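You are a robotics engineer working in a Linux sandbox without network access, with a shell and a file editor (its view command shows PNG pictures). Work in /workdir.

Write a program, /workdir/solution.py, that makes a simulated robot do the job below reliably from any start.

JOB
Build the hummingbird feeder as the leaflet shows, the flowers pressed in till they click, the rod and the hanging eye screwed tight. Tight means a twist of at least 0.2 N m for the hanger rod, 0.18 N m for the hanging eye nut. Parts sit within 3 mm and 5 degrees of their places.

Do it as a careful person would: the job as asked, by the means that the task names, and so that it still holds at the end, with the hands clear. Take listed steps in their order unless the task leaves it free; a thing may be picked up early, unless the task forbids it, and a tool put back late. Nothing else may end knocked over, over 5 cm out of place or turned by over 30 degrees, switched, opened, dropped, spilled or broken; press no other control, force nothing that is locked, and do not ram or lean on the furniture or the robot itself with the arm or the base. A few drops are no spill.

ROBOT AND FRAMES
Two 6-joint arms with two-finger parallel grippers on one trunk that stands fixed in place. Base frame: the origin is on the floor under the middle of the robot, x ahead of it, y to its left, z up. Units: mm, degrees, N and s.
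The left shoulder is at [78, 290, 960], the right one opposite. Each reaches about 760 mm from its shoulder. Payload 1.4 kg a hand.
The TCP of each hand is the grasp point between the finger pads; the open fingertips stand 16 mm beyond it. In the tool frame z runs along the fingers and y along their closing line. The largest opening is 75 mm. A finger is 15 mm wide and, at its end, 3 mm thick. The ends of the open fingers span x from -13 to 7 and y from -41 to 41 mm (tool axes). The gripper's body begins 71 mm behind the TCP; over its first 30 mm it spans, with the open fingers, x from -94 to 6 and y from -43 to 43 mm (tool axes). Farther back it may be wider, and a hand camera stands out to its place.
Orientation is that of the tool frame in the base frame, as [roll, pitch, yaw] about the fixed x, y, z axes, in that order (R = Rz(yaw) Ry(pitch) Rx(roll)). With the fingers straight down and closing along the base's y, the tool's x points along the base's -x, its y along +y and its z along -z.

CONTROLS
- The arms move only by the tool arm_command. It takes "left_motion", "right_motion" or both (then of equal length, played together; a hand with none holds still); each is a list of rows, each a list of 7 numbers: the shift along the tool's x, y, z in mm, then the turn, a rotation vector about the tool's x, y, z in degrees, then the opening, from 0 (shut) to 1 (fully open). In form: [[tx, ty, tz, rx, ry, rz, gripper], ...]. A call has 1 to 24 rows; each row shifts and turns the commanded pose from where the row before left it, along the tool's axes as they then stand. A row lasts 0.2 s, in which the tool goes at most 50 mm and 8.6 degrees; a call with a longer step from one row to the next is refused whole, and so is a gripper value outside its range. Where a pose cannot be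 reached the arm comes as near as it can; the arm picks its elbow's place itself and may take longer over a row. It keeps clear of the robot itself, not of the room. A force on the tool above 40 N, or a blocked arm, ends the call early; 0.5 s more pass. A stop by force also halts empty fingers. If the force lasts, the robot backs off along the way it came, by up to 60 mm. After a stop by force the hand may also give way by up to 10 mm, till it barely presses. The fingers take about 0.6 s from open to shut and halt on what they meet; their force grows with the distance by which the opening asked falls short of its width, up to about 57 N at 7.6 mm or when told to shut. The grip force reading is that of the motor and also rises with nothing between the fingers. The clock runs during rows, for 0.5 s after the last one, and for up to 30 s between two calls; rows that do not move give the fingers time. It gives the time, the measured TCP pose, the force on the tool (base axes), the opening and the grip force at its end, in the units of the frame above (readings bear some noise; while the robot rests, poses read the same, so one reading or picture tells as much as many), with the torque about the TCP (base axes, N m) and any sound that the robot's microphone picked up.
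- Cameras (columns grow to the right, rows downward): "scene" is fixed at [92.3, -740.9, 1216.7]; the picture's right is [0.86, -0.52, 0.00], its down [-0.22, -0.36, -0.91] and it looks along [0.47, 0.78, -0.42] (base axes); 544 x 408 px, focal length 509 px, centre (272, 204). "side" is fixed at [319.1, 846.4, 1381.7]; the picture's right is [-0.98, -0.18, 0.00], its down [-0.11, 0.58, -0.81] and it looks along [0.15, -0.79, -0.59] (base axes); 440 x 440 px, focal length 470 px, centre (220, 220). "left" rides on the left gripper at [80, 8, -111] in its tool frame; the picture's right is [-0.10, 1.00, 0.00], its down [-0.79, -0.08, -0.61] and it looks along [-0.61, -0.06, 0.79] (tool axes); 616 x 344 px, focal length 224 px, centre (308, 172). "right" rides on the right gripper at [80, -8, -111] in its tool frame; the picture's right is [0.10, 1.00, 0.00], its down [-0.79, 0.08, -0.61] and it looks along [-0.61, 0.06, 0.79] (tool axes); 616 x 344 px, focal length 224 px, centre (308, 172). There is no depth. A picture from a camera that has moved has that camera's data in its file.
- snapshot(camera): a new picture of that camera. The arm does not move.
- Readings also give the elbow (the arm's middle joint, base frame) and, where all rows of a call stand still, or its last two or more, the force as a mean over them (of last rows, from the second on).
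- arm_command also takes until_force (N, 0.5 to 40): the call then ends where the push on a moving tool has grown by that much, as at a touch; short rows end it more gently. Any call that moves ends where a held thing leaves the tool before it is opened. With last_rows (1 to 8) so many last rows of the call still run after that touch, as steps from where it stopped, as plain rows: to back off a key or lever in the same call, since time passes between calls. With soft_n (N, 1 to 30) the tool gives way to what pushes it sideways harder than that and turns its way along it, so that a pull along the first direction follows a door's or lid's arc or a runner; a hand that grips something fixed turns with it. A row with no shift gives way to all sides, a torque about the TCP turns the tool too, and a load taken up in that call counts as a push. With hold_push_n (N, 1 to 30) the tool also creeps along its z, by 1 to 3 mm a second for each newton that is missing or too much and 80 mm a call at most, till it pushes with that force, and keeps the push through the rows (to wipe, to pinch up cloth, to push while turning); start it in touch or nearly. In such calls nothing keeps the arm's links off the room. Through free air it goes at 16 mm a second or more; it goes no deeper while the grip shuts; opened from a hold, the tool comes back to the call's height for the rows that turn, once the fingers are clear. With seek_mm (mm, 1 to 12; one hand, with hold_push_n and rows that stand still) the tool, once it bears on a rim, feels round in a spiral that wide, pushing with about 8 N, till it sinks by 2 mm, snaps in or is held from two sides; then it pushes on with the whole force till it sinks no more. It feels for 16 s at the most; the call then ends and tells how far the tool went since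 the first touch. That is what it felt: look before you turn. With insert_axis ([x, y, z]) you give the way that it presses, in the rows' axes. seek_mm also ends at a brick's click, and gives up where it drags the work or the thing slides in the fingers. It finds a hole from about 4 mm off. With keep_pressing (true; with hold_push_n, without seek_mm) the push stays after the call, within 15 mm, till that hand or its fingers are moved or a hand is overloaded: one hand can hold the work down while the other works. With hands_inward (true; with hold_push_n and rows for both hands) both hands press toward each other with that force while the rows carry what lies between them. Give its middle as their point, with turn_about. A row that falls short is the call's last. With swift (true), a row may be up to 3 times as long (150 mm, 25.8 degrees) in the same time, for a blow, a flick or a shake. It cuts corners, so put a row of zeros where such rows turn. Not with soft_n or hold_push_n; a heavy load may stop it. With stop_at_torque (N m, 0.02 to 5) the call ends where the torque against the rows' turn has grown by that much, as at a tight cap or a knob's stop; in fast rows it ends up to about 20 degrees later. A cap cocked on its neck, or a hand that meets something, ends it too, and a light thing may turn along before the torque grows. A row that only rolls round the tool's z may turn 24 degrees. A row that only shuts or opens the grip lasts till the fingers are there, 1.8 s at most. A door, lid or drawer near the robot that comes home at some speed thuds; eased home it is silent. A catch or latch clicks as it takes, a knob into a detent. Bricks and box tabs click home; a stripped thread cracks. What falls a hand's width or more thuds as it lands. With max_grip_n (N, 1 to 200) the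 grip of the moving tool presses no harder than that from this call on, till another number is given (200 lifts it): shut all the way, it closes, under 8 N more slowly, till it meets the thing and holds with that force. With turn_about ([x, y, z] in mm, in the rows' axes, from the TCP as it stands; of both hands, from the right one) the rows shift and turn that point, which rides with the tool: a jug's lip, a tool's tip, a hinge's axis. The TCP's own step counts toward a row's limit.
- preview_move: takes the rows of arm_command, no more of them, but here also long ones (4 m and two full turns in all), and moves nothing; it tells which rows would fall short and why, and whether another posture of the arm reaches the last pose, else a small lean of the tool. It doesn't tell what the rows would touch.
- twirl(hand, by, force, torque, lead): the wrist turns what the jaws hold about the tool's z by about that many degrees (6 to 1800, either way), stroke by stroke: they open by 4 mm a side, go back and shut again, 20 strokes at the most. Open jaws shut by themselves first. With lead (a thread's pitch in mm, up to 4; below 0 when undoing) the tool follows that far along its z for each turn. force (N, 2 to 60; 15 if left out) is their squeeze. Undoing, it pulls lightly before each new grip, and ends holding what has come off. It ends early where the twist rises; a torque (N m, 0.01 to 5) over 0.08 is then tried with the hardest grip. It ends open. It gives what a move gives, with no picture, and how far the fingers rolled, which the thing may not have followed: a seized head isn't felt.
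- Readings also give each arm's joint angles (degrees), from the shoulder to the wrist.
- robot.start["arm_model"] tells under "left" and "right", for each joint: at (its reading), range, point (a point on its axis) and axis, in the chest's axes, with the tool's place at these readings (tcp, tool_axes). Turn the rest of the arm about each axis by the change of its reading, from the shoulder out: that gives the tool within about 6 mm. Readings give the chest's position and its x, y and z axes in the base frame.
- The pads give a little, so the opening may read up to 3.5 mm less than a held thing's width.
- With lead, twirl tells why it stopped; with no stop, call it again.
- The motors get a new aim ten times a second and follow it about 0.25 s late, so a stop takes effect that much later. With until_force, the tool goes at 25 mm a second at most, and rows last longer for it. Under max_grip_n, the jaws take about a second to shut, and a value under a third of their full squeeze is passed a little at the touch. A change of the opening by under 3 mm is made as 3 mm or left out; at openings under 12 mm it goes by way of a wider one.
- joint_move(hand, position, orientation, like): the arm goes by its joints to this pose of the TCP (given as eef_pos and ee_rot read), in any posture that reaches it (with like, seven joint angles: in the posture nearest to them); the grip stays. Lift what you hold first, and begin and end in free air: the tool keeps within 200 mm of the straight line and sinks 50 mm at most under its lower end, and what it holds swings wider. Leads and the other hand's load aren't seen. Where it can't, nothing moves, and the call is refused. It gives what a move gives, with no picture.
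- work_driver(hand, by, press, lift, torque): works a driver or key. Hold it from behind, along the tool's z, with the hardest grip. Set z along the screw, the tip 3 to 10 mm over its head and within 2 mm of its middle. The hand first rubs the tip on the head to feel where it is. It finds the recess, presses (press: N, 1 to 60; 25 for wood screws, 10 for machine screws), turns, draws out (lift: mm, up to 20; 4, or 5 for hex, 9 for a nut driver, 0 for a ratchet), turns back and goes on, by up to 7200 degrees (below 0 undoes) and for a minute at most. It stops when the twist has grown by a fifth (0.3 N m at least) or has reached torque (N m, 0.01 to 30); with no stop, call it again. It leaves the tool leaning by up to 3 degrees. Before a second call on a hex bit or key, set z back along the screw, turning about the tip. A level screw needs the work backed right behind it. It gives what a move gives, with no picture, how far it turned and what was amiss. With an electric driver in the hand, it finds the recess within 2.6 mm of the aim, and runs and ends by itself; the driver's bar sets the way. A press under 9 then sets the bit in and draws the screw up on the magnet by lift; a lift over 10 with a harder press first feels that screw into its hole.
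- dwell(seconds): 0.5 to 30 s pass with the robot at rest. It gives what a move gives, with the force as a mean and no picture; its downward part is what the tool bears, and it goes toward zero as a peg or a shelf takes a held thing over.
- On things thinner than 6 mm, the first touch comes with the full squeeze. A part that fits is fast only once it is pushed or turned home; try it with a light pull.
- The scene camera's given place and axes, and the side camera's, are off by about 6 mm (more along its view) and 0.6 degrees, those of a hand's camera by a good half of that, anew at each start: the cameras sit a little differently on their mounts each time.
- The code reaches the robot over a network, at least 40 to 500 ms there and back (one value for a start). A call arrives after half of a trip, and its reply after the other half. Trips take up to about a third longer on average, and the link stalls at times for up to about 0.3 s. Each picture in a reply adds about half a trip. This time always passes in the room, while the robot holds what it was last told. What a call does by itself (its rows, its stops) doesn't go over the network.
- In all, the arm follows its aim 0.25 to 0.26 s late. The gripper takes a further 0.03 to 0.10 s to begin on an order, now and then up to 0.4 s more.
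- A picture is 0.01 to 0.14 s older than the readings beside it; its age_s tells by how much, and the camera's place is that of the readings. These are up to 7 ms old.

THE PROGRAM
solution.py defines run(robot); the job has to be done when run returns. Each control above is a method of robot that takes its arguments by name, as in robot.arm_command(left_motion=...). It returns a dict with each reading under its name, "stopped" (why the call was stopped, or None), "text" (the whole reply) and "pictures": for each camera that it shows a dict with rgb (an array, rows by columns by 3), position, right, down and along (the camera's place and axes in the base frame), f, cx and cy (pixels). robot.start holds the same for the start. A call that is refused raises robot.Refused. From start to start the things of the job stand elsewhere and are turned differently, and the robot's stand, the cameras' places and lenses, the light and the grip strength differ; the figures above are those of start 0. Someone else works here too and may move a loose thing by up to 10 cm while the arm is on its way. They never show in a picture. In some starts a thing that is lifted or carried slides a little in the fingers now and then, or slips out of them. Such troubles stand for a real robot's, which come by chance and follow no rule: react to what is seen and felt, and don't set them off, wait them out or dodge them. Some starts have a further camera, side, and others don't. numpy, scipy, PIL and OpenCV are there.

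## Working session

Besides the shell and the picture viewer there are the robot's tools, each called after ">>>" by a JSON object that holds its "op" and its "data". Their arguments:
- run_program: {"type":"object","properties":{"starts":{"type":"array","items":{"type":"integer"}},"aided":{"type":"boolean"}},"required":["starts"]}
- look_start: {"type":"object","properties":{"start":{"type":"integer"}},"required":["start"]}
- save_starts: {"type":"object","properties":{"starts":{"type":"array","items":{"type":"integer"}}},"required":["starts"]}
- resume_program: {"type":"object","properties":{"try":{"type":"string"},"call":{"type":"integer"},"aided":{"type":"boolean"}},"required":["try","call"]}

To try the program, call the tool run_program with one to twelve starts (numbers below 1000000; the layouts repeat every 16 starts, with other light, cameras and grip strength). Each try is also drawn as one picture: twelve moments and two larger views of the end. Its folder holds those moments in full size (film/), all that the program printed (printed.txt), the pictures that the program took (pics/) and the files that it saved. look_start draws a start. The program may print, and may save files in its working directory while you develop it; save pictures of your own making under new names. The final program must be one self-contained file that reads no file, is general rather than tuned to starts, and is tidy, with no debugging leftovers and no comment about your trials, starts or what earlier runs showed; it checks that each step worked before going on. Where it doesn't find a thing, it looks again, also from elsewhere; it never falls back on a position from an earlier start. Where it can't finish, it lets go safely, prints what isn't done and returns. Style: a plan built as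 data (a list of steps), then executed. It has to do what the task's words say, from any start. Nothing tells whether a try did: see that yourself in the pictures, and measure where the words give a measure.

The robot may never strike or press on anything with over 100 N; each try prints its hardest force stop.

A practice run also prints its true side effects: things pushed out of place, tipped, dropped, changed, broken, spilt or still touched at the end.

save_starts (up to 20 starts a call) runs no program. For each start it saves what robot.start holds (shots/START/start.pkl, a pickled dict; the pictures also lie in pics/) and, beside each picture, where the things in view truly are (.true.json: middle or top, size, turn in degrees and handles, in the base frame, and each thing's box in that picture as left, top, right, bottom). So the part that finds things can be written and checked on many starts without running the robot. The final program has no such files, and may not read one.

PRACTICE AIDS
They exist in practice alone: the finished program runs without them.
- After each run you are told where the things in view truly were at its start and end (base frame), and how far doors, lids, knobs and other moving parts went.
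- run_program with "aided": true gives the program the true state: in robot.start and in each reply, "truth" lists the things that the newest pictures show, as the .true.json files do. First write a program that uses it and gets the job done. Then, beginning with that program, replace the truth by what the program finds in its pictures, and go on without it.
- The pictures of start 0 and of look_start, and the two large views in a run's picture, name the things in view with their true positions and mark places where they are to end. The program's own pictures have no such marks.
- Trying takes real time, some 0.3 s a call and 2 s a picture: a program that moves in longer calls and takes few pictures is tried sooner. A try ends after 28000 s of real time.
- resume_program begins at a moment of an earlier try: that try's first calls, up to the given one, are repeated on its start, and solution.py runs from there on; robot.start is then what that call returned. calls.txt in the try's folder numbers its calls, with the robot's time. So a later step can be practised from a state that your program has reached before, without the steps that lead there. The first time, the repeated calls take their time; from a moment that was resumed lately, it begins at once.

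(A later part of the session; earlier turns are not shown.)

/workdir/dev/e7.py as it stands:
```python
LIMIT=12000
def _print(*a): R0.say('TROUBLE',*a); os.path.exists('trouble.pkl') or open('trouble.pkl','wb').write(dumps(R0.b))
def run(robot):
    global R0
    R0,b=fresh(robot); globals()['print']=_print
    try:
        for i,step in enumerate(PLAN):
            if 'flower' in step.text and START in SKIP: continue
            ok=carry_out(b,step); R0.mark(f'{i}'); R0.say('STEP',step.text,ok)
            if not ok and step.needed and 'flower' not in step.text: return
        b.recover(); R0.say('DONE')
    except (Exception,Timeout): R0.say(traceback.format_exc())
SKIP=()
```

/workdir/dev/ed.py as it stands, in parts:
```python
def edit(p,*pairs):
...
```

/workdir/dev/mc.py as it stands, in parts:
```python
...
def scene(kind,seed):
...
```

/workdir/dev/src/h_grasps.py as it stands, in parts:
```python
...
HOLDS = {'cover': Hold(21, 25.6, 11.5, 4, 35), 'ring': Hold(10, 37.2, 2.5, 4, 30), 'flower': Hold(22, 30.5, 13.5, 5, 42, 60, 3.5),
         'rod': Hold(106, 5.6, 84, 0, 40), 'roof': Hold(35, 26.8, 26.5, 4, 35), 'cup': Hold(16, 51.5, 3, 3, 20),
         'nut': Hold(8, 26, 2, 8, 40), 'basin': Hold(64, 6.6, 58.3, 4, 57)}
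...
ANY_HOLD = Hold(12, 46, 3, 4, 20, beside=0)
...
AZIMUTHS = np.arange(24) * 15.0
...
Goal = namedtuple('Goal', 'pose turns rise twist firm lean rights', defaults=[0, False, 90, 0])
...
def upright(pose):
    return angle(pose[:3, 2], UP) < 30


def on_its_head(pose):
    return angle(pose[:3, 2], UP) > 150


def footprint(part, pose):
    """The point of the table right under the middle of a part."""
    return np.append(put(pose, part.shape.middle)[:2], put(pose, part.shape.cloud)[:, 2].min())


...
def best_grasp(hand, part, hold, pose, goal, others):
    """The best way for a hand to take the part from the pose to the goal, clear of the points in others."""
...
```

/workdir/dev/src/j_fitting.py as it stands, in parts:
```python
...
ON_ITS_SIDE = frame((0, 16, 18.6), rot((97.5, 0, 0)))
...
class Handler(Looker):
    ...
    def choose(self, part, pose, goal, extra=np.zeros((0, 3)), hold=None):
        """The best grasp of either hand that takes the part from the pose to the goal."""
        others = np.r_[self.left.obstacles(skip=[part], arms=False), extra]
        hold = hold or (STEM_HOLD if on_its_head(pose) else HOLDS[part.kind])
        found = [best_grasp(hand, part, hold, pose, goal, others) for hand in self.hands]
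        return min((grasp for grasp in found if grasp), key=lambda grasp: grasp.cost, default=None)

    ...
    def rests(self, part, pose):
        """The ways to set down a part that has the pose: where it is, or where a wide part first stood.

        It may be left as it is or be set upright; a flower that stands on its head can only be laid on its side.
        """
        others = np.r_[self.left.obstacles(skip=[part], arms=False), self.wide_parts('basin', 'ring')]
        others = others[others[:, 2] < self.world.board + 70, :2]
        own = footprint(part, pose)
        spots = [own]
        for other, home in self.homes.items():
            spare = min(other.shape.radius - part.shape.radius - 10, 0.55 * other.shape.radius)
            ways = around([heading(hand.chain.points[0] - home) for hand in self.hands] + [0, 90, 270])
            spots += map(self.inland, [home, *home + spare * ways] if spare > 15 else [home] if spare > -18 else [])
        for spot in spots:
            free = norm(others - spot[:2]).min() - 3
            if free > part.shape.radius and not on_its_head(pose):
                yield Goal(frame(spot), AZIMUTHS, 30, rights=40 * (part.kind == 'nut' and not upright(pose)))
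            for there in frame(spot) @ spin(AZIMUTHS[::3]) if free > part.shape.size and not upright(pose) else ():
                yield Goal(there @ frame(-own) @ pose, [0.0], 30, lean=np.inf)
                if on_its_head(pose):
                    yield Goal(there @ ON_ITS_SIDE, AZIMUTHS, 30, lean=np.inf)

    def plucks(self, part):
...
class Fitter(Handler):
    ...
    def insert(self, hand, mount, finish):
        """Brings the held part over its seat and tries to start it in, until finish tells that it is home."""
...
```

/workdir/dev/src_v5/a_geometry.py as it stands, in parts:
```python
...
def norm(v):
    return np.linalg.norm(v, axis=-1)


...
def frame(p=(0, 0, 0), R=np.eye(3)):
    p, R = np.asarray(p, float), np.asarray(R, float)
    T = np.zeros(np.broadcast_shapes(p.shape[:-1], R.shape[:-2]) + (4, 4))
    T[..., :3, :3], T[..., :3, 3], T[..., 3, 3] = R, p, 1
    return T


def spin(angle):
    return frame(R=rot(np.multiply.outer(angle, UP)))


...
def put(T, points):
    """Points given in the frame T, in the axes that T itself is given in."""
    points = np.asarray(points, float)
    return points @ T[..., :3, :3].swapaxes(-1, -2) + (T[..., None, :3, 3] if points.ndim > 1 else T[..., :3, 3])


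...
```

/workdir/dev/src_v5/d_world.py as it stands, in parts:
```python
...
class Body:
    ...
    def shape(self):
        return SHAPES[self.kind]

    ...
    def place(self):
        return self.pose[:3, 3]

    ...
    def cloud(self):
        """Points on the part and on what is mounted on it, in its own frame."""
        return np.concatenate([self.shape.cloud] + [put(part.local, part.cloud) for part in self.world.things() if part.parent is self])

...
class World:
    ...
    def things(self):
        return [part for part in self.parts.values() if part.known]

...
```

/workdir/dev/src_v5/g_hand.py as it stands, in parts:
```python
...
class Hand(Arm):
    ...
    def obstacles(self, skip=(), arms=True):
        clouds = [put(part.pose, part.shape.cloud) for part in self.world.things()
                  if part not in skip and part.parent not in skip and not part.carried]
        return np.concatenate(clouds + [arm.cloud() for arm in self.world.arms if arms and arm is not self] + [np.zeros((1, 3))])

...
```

```bash
cd /workdir/dev; cp -r src src_v6a; python3 - <<'E'
from ed import edit
edit('j_fitting.py',("""            free = norm(others - spot[:2]).min() - 3
            if free > part.shape.radius and not on_its_head(pose):
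                yield Goal(frame(spot), AZIMUTHS, 30, rights=40 * (part.kind == 'nut' and not upright(pose)))
            for there in frame(spot) @ spin(AZIMUTHS[::3]) if free > part.shape.size and not upright(pose) else ():
                yield Goal(there @ frame(-own) @ pose, [0.0], 30, lean=np.inf)
                if on_its_head(pose):
                    yield Goal(there @ ON_ITS_SIDE, AZIMUTHS, 30, lean=np.inf)
""","""            if norm(others - spot[:2]).min() < part.shape.radius + 3:
                continue
            if not on_its_head(pose):
                yield Goal(frame(spot), AZIMUTHS, 30, rights=40 * (part.kind == 'nut' and not upright(pose)))
            for there in frame(spot) @ spin(AZIMUTHS[::3]) if not upright(pose) else ():
                kept = there @ frame(-own) @ pose
                if norm(others[:, None] - put(kept, part.shape.cloud[::4])[:, :2]).min() > 8:
                    yield Goal(kept, [0.0], 30, lean=np.inf)
                    if on_its_head(pose):
                        yield Goal(there @ ON_ITS_SIDE, AZIMUTHS, 30, lean=np.inf)
"""))
E
time python3 mc.py rod 0 12,33,39,42; time python3 mc.py nut 0 10,1,2,3
```

```text
rod 4 failed 4 awkward 0 takes [] cpu 24.6
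    FAIL 12(L0) t92 (556,-225) h-25 r502 ! ! 19s
    FAIL 33(L13) t92 (548,-399) h2 r498 ! ! 19s
    FAIL 39(L4) t92 (552,-162) h20 r510 ! ! 21s
    FAIL 42(L8) t92 (530,-244) h-176 r474 r12 ! ! 39s
nut 3 failed 1 awkward 0 takes [0 0 2] cpu 8.5
    ok 1(L2) t0 (465,-161) h0 r429 l3 l2 1s
    ok 3(L6) t112 (431,-127) h120 r409 l10 l2 5s
    FAIL 10(L14) t112 (690,64) h-36 r673 ! ! 20s
real	0m59.438s
user	1m34.102s
sys	0m6.043s

real	0m20.608s
user	0m24.341s
sys	0m2.034s
```

```bash
cd /workdir/dev; cat > /tmp/r1.py <<'E'
import sys; sys.path.insert(0,'/workdir/dev')
from mc import *
for kind,seed in (('rod',12),('rod',33),('nut',10)):
    b,part,st,s=scene(kind,seed)
    print(kind,seed,part.place.round(),[(p.kind,p.place.round().tolist()) for p in b.world.things() if not p.fitted])
    R=list(b.rests(part,part.pose)); print(len(R),sum(upright(r.pose) for r in R))
    g=b.choose(part,part.pose,Goal(part.pose,[0.0],30,lean=np.inf)); print('stay',g and g.cost)
    others=b.left.obstacles(skip=[part],arms=False)
    for h in b.hands:
        g=best_grasp(h,part,HOLDS[kind],part.pose,Goal(part.pose,[0.0],30,lean=np.inf),np.zeros((1,3))); print(h.side,'no obstacles',g and g.cost)
    foot=frame(footprint(part,part.pose))
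    for h in b.hands:
        g=best_grasp(h,part,ANY_HOLD,foot,Goal(foot,[0.0],30),others); print(h.side,'any',g and g.cost)
E
python3 /tmp/r1.py
```

```text
rod 12 [ 556. -225.  760.] [('basin', [439.0, 375.0, 746.0]), ('roof', [614.0, 330.0, 746.0]), ('cup', [424.0, 87.0, 746.0]), ('rod', [556.0, -225.0, 760.0]), ('nut', [371.0, -317.0, 755.0])]
117 13
stay None
left no obstacles None
right no obstacles None
left any None
right any 0.8856133498870056
rod 33 [ 548. -399.  758.] [('basin', [421.0, 346.0, 744.0]), ('roof', [666.0, 259.0, 744.0]), ('cup', [402.0, -82.0, 744.0]), ('rod', [548.0, -399.0, 758.0]), ('nut', [452.0, -335.0, 754.0])]
115 13
stay None
left no obstacles None
right no obstacles None
left any None
right any 1.0461874103290123
nut 10 [690.  64. 757.] [('basin', [434.0, 308.0, 745.0]), ('nut', [690.0, 64.0, 757.0])]
171 19
stay None
left no obstacles None
right no obstacles None
left any None
right any None
```

```bash
cd /workdir/dev; cp src_v6a/j_fitting.py src/; rm -rf src_v6a; cp -r src src_v6; ./mk.sh e7.py; df -h /workdir | tail -1; du -sh ../runs
```

```text
/dev/vda        252G   22G   60G  27% /
16G	../runs
```

>>> {"op": "run_program", "data": {"starts": [64,65,66,67,69,70,71,73,75,77,78,79]}}

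```text
start 64: the program ran to its end; ended at 985 s after 590 calls; force stops 0; side effects: none; picture: runs/020_start64/film.png
truly, at the start (base frame, mm): nectar basin middle [568.0, 35.0, 778.0], turned 52.0 degrees; feeder cover middle [452.0, 370.0, 758.0], turned -79.0 degrees; perch ring middle [481.0, -180.0, 752.0], turned -101.0 degrees; feeder rain roof middle [623.0, 322.0, 766.0], turned -89.0 degrees; ant moat cup middle [431.0, 82.0, 758.0], turned -99.0 degrees; hanger rod middle [523.0, -319.0, 813.0], turned -89.0 degrees; hanging eye nut middle [393.0, -324.0, 756.0], turned 82.0 degrees; flower port middle [397.0, 155.0, 756.0], turned 115.0 degrees; flower port middle [393.0, -7.0, 756.0], turned -157.0 degrees; flower port middle [358.0, 48.0, 747.0], turned -88.0 degrees; flower port middle [652.0, 209.0, 756.0], turned -156.0 degrees; feeder parts board middle [547.0, 71.0, 744.0], turned -89.0 degrees
truly, at the end (base frame, mm): nectar basin middle [439.0, 377.0, 778.0], turned 138.0 degrees; feeder cover middle [439.0, 377.0, 787.0], turned -32.0 degrees; perch ring middle [439.0, 377.0, 791.0], turned -32.0 degrees; feeder rain roof middle [439.0, 377.0, 881.0], turned -161.0 degrees; ant moat cup middle [439.0, 377.0, 917.0], turned -155.0 degrees; hanger rod middle [439.0, 377.0, 870.0], turned 8.0 degrees; hanging eye nut middle [439.0, 377.0, 950.0], turned 51.0 degrees; flower port middle [462.0, 415.0, 786.0], turned -165.0 degrees; flower port middle [476.0, 354.0, 786.0], turned -90.0 degrees; flower port middle [415.0, 340.0, 786.0], turned 27.0 degrees; flower port middle [401.0, 401.0, 786.0], turned -157.0 degrees
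truly, parts that move: meter cupboard door turns from 0 (shut) to 105 (open) degrees: 0 at the start, 0 to 0 on the way, 0 at the end

start 65: the program ran to its end; ended at 1039 s after 633 calls; force stops 0; side effects: none; picture: runs/020_start65/film.png
truly, at the start (base frame, mm): nectar basin middle [437.0, 224.0, 778.0], turned -90.0 degrees; feeder cover middle [409.0, 525.0, 758.0], turned -80.0 degrees; perch ring middle [412.0, 40.0, 752.0], turned 97.0 degrees; feeder rain roof middle [625.0, 478.0, 766.0], turned 94.0 degrees; ant moat cup middle [595.0, 78.0, 758.0], turned -19.0 degrees; hanger rod middle [465.0, -166.0, 813.0], turned -90.0 degrees; hanging eye nut middle [533.0, -198.0, 756.0], turned -107.0 degrees; flower port middle [600.0, 199.0, 756.0], turned 43.0 degrees; flower port middle [312.0, 304.0, 747.0], turned -179.0 degrees; flower port middle [552.0, 320.0, 756.0], turned 24.0 degrees; flower port middle [639.0, 263.0, 756.0], turned 163.0 degrees; feeder parts board middle [497.0, 224.0, 744.0], turned -90.0 degrees
truly, at the end (base frame, mm): nectar basin middle [428.0, 215.0, 778.0], turned 149.0 degrees; feeder cover middle [428.0, 214.0, 787.0], turned 119.0 degrees; perch ring middle [429.0, 215.0, 791.0], turned 29.0 degrees; feeder rain roof middle [428.0, 214.0, 881.0], turned 29.0 degrees; ant moat cup middle [428.0, 214.0, 917.0], turned -87.0 degrees; hanger rod middle [428.0, 215.0, 870.0], turned 163.0 degrees; hanging eye nut middle [428.0, 215.0, 950.0], turned 102.0 degrees; flower port middle [407.0, 253.0, 786.0], turned -71.0 degrees; flower port middle [467.0, 236.0, 786.0], turned 58.0 degrees; flower port middle [390.0, 193.0, 786.0], turned -122.0 degrees; flower port middle [450.0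, 176.0, 786.0], turned 59.0 degrees; feeder parts board middle [498.0, 224.0, 744.0], turned -90.0 degrees
truly, parts that move: meter cupboard door turns from 0 (shut) to 105 (open) degrees: 0 at the start, 0 to 0 on the way, 0 at the end

start 66: the program ran to its end; ended at 1003 s after 573 calls; force stops 0; side effects: none; picture: runs/020_start66/film.png
truly, at the start (base frame, mm): nectar basin middle [476.0, 197.0, 778.0], turned -156.0 degrees; feeder cover middle [450.0, 481.0, 758.0], turned -79.0 degrees; perch ring middle [559.0, -58.0, 752.0], turned -170.0 degrees; feeder rain roof middle [621.0, 432.0, 766.0], turned -89.0 degrees; ant moat cup middle [406.0, 5.0, 758.0], turned 55.0 degrees; hanger rod middle [517.0, -209.0, 813.0], turned -89.0 degrees; hanging eye nut middle [398.0, -214.0, 756.0], turned -170.0 degrees; flower port middle [354.0, 240.0, 747.0], turned -33.0 degrees; flower port middle [357.0, 145.0, 747.0], turned 89.0 degrees; flower port middle [646.0, 307.0, 756.0], turned -170.0 degrees; flower port middle [600.0, 190.0, 756.0], turned 50.0 degrees; feeder parts board middle [543.0, 182.0, 744.0], turned -89.0 degrees
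truly, at the end (base frame, mm): nectar basin middle [486.0, 201.0, 778.0], turned 111.0 degrees; feeder cover middle [486.0, 201.0, 787.0], turned 148.0 degrees; perch ring middle [485.0, 202.0, 791.0], turned 148.0 degrees; feeder rain roof middle [486.0, 202.0, 881.0], turned -160.0 degrees; ant moat cup middle [486.0, 202.0, 917.0], turned 44.0 degrees; hanger rod middle [486.0, 201.0, 870.0], turned -170.0 degrees; hanging eye nut middle [486.0, 201.0, 950.0], turned -69.0 degrees; flower port middle [463.0, 164.0, 786.0], turned -136.0 degrees; flower port middle [509.0, 239.0, 786.0], turned 91.0 degrees; flower port middle [523.0, 178.0, 786.0], turned 143.0 degrees; flower port middle [448.0, 224.0, 786.0], turned -43.0 degrees

start 67: the program ran to its end; ended at 1229 s after 715 calls; force stops 0; side effects: none; picture: runs/020_start67/film.png
truly, at the start (base frame, mm): nectar basin middle [475.0, 63.0, 778.0], turned 177.0 degrees; feeder cover middle [448.0, 320.0, 758.0], turned -80.0 degrees; perch ring middle [468.0, -230.0, 752.0], turned -102.0 degrees; feeder rain roof middle [657.0, 137.0, 766.0], turned 72.0 degrees; ant moat cup middle [621.0, -136.0, 758.0], turned 76.0 degrees; hanger rod middle [508.0, -370.0, 813.0], turned -90.0 degrees; hanging eye nut middle [375.0, -401.0, 756.0], turned 124.0 degrees; flower port middle [355.0, 175.0, 743.0], turned -131.0 degrees; flower port middle [380.0, -62.0, 756.0], turned 59.0 degrees; flower port middle [468.0, 200.0, 756.0], turned -90.0 degrees; flower port middle [675.0, 1.0, 756.0], turned -12.0 degrees; feeder parts board middle [538.0, 20.0, 744.0], turned -90.0 degrees
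truly, at the end (base frame, mm): nectar basin middle [416.0, 325.0, 778.0], turned 113.0 degrees; feeder cover middle [416.0, 325.0, 787.0], turned 174.0 degrees; perch ring middle [416.0, 325.0, 791.0], turned -96.0 degrees; feeder rain roof middle [415.0, 325.0, 881.0], turned 37.0 degrees; ant moat cup middle [415.0, 326.0, 917.0], turned 85.0 degrees; hanger rod middle [416.0, 325.0, 870.0], turned -129.0 degrees; hanging eye nut middle [416.0, 325.0, 950.0], turned 112.0 degrees; flower port middle [460.0, 320.0, 786.0], turned -144.0 degrees; flower port middle [421.0, 369.0, 786.0], turned 39.0 degrees; flower port middle [411.0, 281.0, 786.0], turned -142.0 degrees; flower port middle [372.0, 330.0, 786.0], turned -123.0 degrees
truly, parts that move: wheelie bin lid turns from 0 (shut) to 110 (open) degrees: -0 at the start, -0 to -0 on the way, -0 at the end

start 69: the program ran to its end; ended at 974 s after 597 calls; force stops 0; side effects: none; picture: runs/020_start69/film.png
truly, at the start (base frame, mm): nectar basin middle [428.0, 220.0, 778.0], turned -90.0 degrees; feeder cover middle [360.0, 494.0, 758.0], turned 52.0 degrees; perch ring middle [533.0, -19.0, 752.0], turned 32.0 degrees; feeder rain roof middle [568.0, 470.0, 766.0], turned -90.0 degrees; ant moat cup middle [312.0, 81.0, 757.0], turned 31.0 degrees; hanger rod middle [458.0, -170.0, 813.0], turned -90.0 degrees; hanging eye nut middle [554.0, -168.0, 756.0], turned 161.0 degrees; flower port middle [328.0, 219.0, 756.0], turned 157.0 degrees; flower port middle [612.0, 219.0, 756.0], turned 77.0 degrees; flower port middle [541.0, 320.0, 756.0], turned 27.0 degrees; flower port middle [332.0, 316.0, 756.0], turned 68.0 degrees; feeder parts board middle [488.0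, 220.0, 744.0], turned -90.0 degrees
truly, at the end (base frame, mm): nectar basin middle [431.0, 216.0, 778.0], turned 147.0 degrees; feeder cover middle [432.0, 217.0, 787.0], turned -100.0 degrees; perch ring middle [431.0, 217.0, 791.0], turned -10.0 degrees; feeder rain roof middle [431.0, 217.0, 881.0], turned 169.0 degrees; ant moat cup middle [431.0, 217.0, 917.0], turned 98.0 degrees; hanger rod middle [431.0, 216.0, 870.0], turned 164.0 degrees; hanging eye nut middle [431.0, 216.0, 950.0], turned 61.0 degrees; flower port middle [424.0, 173.0, 786.0], turned 19.0 degrees; flower port middle [475.0, 209.0, 786.0], turned -59.0 degrees; flower port middle [388.0, 224.0, 786.0], turned -134.0 degrees; flower port middle [439.0, 260.0, 786.0], turned -87.0 degrees; feeder parts board middle [488.0, 220.0, 744.0], turned -90.0 degrees
truly, parts that move: meter cupboard door turns from 0 (shut) to 105 (open) degrees: 0 at the start, 0 to 0 on the way, 0 at the end

start 70: the program ran to its end; ended at 1018 s after 657 calls; force stops 0; side effects: none; picture: runs/020_start70/film.png
truly, at the start (base frame, mm): nectar basin middle [555.0, 68.0, 778.0], turned 138.0 degrees; feeder cover middle [461.0, 381.0, 758.0], turned -80.0 degrees; perch ring middle [564.0, -163.0, 752.0], turned 89.0 degrees; feeder rain roof middle [718.0, 303.0, 766.0], turned 5.0 degrees; ant moat cup middle [390.0, 11.0, 758.0], turned -57.0 degrees; hanger rod middle [515.0, -310.0, 813.0], turned -90.0 degrees; hanging eye nut middle [441.0, -94.0, 756.0], turned 74.0 degrees; flower port middle [431.0, 81.0, 756.0], turned -11.0 degrees; flower port middle [522.0, 253.0, 756.0], turned 178.0 degrees; flower port middle [480.0, 261.0, 756.0], turned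 -90.0 degrees; flower port middle [586.0, 310.0, 756.0], turned -153.0 degrees
truly, at the end (base frame, mm): nectar basin middle [468.0, 339.0, 778.0], turned 35.0 degrees; feeder cover middle [468.0, 339.0, 787.0], turned 133.0 degrees; perch ring middle [468.0, 339.0, 791.0], turned -47.0 degrees; feeder rain roof middle [467.0, 339.0, 881.0], turned -60.0 degrees; ant moat cup middle [467.0, 339.0, 917.0], turned -56.0 degrees; hanger rod middle [468.0, 339.0, 870.0], turned -152.0 degrees; hanging eye nut middle [468.0, 339.0, 950.0], turned 87.0 degrees; flower port middle [500.0, 369.0, 786.0], turned -108.0 degrees; flower port middle [498.0, 307.0, 786.0], turned 130.0 degrees; flower port middle [436.0, 309.0, 786.0], turned -136.0 degrees; flower port middle [438.0, 371.0, 786.0], turned 133.0 degrees
truly, parts that move: meter cupboard door turns from 0 (shut) to 105 (open) degrees: 0 at the start, 0 to 0 on the way, 0 at the end

start 71: the program ran to its end; ended at 969 s after 609 calls; force stops 0; side effects: none; picture: runs/020_start71/film.png
truly, at the start (base frame, mm): nectar basin middle [478.0, 73.0, 778.0], turned -89.0 degrees; feeder cover middle [412.0, 358.0, 758.0], turned -11.0 degrees; perch ring middle [474.0, -177.0, 752.0], turned -101.0 degrees; feeder rain roof middle [672.0, 272.0, 766.0], turned 147.0 degrees; ant moat cup middle [589.0, 18.0, 758.0], turned -79.0 degrees; hanger rod middle [517.0, -316.0, 813.0], turned -89.0 degrees; hanging eye nut middle [407.0, -364.0, 747.0], turned 131.0 degrees; flower port middle [382.0, 131.0, 756.0], turned 79.0 degrees; flower port middle [590.0, 77.0, 756.0], turned -174.0 degrees; flower port middle [449.0, 158.0, 752.0], turned -69.0 degrees; flower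 port middle [486.0, -33.0, 756.0], turned 108.0 degrees; feeder parts board middle [538.0, 74.0, 744.0], turned -89.0 degrees
truly, at the end (base frame, mm): nectar basin middle [411.0, 354.0, 778.0], turned -142.0 degrees; feeder cover middle [411.0, 354.0, 787.0], turned -120.0 degrees; perch ring middle [412.0, 354.0, 791.0], turned -120.0 degrees; feeder rain roof middle [411.0, 354.0, 881.0], turned 112.0 degrees; ant moat cup middle [411.0, 354.0, 917.0], turned -85.0 degrees; hanger rod middle [411.0, 354.0, 870.0], turned -110.0 degrees; hanging eye nut middle [411.0, 354.0, 950.0], turned 114.0 degrees; flower port middle [389.0, 316.0, 786.0], turned 0.0 degrees; flower port middle [449.0, 331.0, 786.0], turned 149.0 degrees; flower port middle [433.0, 392.0, 786.0], turned -63.0 degrees; flower port middle [373.0, 376.0, 786.0], turned 114.0 degrees
truly, parts that move: meter cupboard door turns from 0 (shut) to 105 (open) degrees: 0 at the start, 0 to 0 on the way, 0 at the end

start 73: the program ran to its end; ended at 1322 s after 766 calls; force stops 0; side effects: none; picture: runs/020_start73/film.png
truly, at the start (base frame, mm): nectar basin middle [486.0, 74.0, 778.0], turned -90.0 degrees; feeder cover middle [456.0, 374.0, 758.0], turned -80.0 degrees; perch ring middle [476.0, -176.0, 752.0], turned -102.0 degrees; feeder rain roof middle [706.0, 252.0, 766.0], turned 31.0 degrees; ant moat cup middle [452.0, -29.0, 758.0], turned 1.0 degrees; hanger rod middle [516.0, -316.0, 813.0], turned -90.0 degrees; hanging eye nut middle [590.0, -339.0, 756.0], turned 153.0 degrees; flower port middle [382.0, 92.0, 756.0], turned -108.0 degrees; flower port middle [363.0, 238.0, 747.0], turned -78.0 degrees; flower port middle [553.0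, 259.0, 756.0], turned -124.0 degrees; flower port middle [666.0, -39.0, 756.0], turned 67.0 degrees; feeder parts board middle [546.0, 74.0, 744.0], turned -90.0 degrees
truly, at the end (base frame, mm): nectar basin middle [428.0, 379.0, 778.0], turned -130.0 degrees; feeder cover middle [428.0, 380.0, 787.0], turned -149.0 degrees; perch ring middle [428.0, 379.0, 791.0], turned -149.0 degrees; feeder rain roof middle [428.0, 379.0, 881.0], turned -2.0 degrees; ant moat cup middle [428.0, 380.0, 917.0], turned 3.0 degrees; hanger rod middle [428.0, 379.0, 870.0], turned 133.0 degrees; hanging eye nut middle [428.0, 379.0, 950.0], turned 123.0 degrees; flower port middle [406.0, 417.0, 786.0], turned -164.0 degrees; flower port middle [451.0, 342.0, 786.0], turned -178.0 degrees; flower port middle [390.0, 357.0, 786.0], turned 154.0 degrees; flower port middle [466.0, 402.0, 786.0], turned -31.0 degrees
truly, parts that move: meter cupboard door turns from 0 (shut) to 105 (open) degrees: 0 at the start, 0 to 0 on the way, 0 at the end

start 75: the program ran to its end; ended at 1134 s after 641 calls; force stops 0; side effects: none; picture: runs/020_start75/film.png
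truly, at the start (base frame, mm): nectar basin middle [490.0, 180.0, 778.0], turned -99.0 degrees; feeder cover middle [440.0, 445.0, 758.0], turned -79.0 degrees; perch ring middle [602.0, -55.0, 752.0], turned -57.0 degrees; feeder rain roof middle [611.0, 398.0, 766.0], turned -89.0 degrees; ant moat cup middle [433.0, -67.0, 758.0], turned -6.0 degrees; hanger rod middle [511.0, -244.0, 813.0], turned -89.0 degrees; hanging eye nut middle [396.0, -260.0, 756.0], turned -9.0 degrees; flower port middle [610.0, 181.0, 756.0], turned 119.0 degrees; flower port middle [382.0, 229.0, 756.0], turned 1.0 degrees; flower port middle [616.0, 281.0, 756.0], turned -161.0 degrees; flower port middle [357.0, -43.0, 744.0], turned -159.0 degrees
truly, at the end (base frame, mm): nectar basin middle [434.0, 451.0, 778.0], turned 151.0 degrees; feeder cover middle [435.0, 450.0, 787.0], turned 128.0 degrees; perch ring middle [435.0, 451.0, 791.0], turned -142.0 degrees; feeder rain roof middle [434.0, 451.0, 881.0], turned 172.0 degrees; ant moat cup middle [434.0, 451.0, 917.0], turned -46.0 degrees; hanger rod middle [434.0, 451.0, 870.0], turned -160.0 degrees; hanging eye nut middle [435.0, 451.0, 950.0], turned -36.0 degrees; flower port middle [408.0, 485.0, 786.0], turned 74.0 degrees; flower port middle [470.0, 477.0, 786.0], turned -96.0 degrees; flower port middle [401.0, 423.0, 786.0], turned 67.0 degrees; flower port middle [462.0, 416.0, 786.0], turned -113.0 degrees
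truly, parts that move: meter cupboard door turns from 0 (shut) to 105 (open) degrees: 0 at the start, 0 to 0 on the way, 0 at the end

start 77: the program ran to its end; ended at 1065 s after 676 calls; force stops 0; side effects: none; picture: runs/020_start77/film.png
truly, at the start (base frame, mm): nectar basin middle [499.0, 85.0, 778.0], turned -89.0 degrees; feeder cover middle [409.0, 343.0, 758.0], turned -83.0 degrees; perch ring middle [456.0, -216.0, 752.0], turned -102.0 degrees; feeder rain roof middle [659.0, 268.0, 766.0], turned 164.0 degrees; ant moat cup middle [401.0, -76.0, 758.0], turned -90.0 degrees; hanger rod middle [496.0, -356.0, 813.0], turned -90.0 degrees; hanging eye nut middle [453.0, -347.0, 756.0], turned -1.0 degrees; flower port middle [634.0, 75.0, 756.0], turned 44.0 degrees; flower port middle [395.0, 15.0, 756.0], turned 145.0 degrees; flower port middle [541.0, -71.0, 756.0], turned -128.0 degrees; flower port middle [481.0, -84.0, 756.0], turned 87.0 degrees; feeder parts board middle [526.0, 34.0, 744.0], turned -90.0 degrees
truly, at the end (base frame, mm): nectar basin middle [418.0, 346.0, 778.0], turned -141.0 degrees; feeder cover middle [419.0, 346.0, 787.0], turned -153.0 degrees; perch ring middle [419.0, 346.0, 791.0], turned -63.0 degrees; feeder rain roof middle [418.0, 345.0, 881.0], turned 119.0 degrees; ant moat cup middle [418.0, 346.0, 917.0], turned -91.0 degrees; hanger rod middle [418.0, 346.0, 870.0], turned -96.0 degrees; hanging eye nut middle [418.0, 346.0, 950.0], turned 88.0 degrees; flower port middle [458.0, 366.0, 786.0], turned -33.0 degrees; flower port middle [398.0, 385.0, 786.0], turned 149.0 degrees; flower port middle [380.0, 326.0, 786.0], turned 147.0 degrees; flower port middle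 [439.0, 307.0, 786.0], turned 69.0 degrees
truly, parts that move: meter cupboard door turns from 0 (shut) to 105 (open) degrees: 0 at the start, 0 to 0 on the way, 0 at the end

start 78: the program ran to its end; ended at 1108 s after 662 calls; force stops 0; side effects: none; picture: runs/020_start78/film.png
truly, at the start (base frame, mm): nectar basin middle [468.0, -18.0, 778.0], turned -69.0 degrees; feeder cover middle [448.0, 320.0, 758.0], turned -80.0 degrees; perch ring middle [468.0, -230.0, 752.0], turned -102.0 degrees; feeder rain roof middle [694.0, 240.0, 766.0], turned 9.0 degrees; ant moat cup middle [609.0, -23.0, 758.0], turned 145.0 degrees; hanger rod middle [508.0, -370.0, 813.0], turned -90.0 degrees; hanging eye nut middle [449.0, -412.0, 747.0], turned -178.0 degrees; flower port middle [605.0, 84.0, 756.0], turned 96.0 degrees; flower port middle [377.0, 181.0, 756.0], turned -153.0 degrees; flower port middle [511.0, 206.0, 756.0], turned -111.0 degrees; flower port middle [662.0, 106.0, 756.0], turned -127.0 degrees; feeder parts board middle [538.0, 20.0, 744.0], turned -90.0 degrees
truly, at the end (base frame, mm): nectar basin middle [455.0, 314.0, 778.0], turned -124.0 degrees; feeder cover middle [455.0, 314.0, 787.0], turned 169.0 degrees; perch ring middle [456.0, 314.0, 791.0], turned -101.0 degrees; feeder rain roof middle [456.0, 314.0, 881.0], turned -27.0 degrees; ant moat cup middle [455.0, 315.0, 917.0], turned 168.0 degrees; hanger rod middle [455.0, 314.0, 870.0], turned -117.0 degrees; hanging eye nut middle [455.0, 314.0, 950.0], turned -138.0 degrees; flower port middle [498.0, 306.0, 786.0], turned -120.0 degrees; flower port middle [464.0, 357.0, 786.0], turned 123.0 degrees; flower port middle [447.0, 271.0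, 786.0], turned 125.0 degrees; flower port middle [412.0, 323.0, 786.0], turned -130.0 degrees
truly, parts that move: meter cupboard door turns from 0 (shut) to 105 (open) degrees: 0 at the start, 0 to 0 on the way, 0 at the end

start 79: the program ran to its end; ended at 1205 s after 670 calls; force stops 0; side effects: none; picture: runs/020_start79/film.png
truly, at the start (base frame, mm): nectar basin middle [518.0, 234.0, 778.0], turned 3.0 degrees; feeder cover middle [438.0, 505.0, 758.0], turned -78.0 degrees; perch ring middle [493.0, -49.0, 752.0], turned 1.0 degrees; feeder rain roof middle [681.0, 466.0, 766.0], turned 40.0 degrees; ant moat cup middle [500.0, 91.0, 758.0], turned -167.0 degrees; hanger rod middle [518.0, -183.0, 813.0], turned -88.0 degrees; hanging eye nut middle [354.0, -94.0, 743.0], turned -70.0 degrees; flower port middle [415.0, 194.0, 756.0], turned -19.0 degrees; flower port middle [631.0, 161.0, 756.0], turned -6.0 degrees; flower port middle [656.0, 333.0, 756.0], turned 177.0 degrees; flower port middle [585.0, 90.0, 756.0], turned -78.0 degrees; feeder parts board middle [537.0, 207.0, 744.0], turned -88.0 degrees
truly, at the end (base frame, mm): nectar basin middle [520.0, 235.0, 778.0], turned -70.0 degrees; feeder cover middle [520.0, 235.0, 787.0], turned 167.0 degrees; perch ring middle [520.0, 234.0, 791.0], turned -13.0 degrees; feeder rain roof middle [520.0, 234.0, 881.0], turned -37.0 degrees; ant moat cup middle [520.0, 235.0, 917.0], turned 164.0 degrees; hanger rod middle [520.0, 235.0, 870.0], turned -134.0 degrees; hanging eye nut middle [520.0, 235.0, 950.0], turned 58.0 degrees; flower port middle [511.0, 192.0, 786.0], turned -102.0 degrees; flower port middle [477.0, 245.0, 786.0], turned -7.0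 degrees; flower port middle [563.0, 225.0, 786.0], turned 165.0 degrees; flower port middle [530.0, 278.0, 786.0], turned -89.0 degrees; feeder parts board middle [537.0, 207.0, 744.0], turned -88.0 degrees
truly, parts that move: meter cupboard door turns from 0 (shut) to 105 (open) degrees: 0 at the start, 0 to 0 on the way, 0 at the end
```

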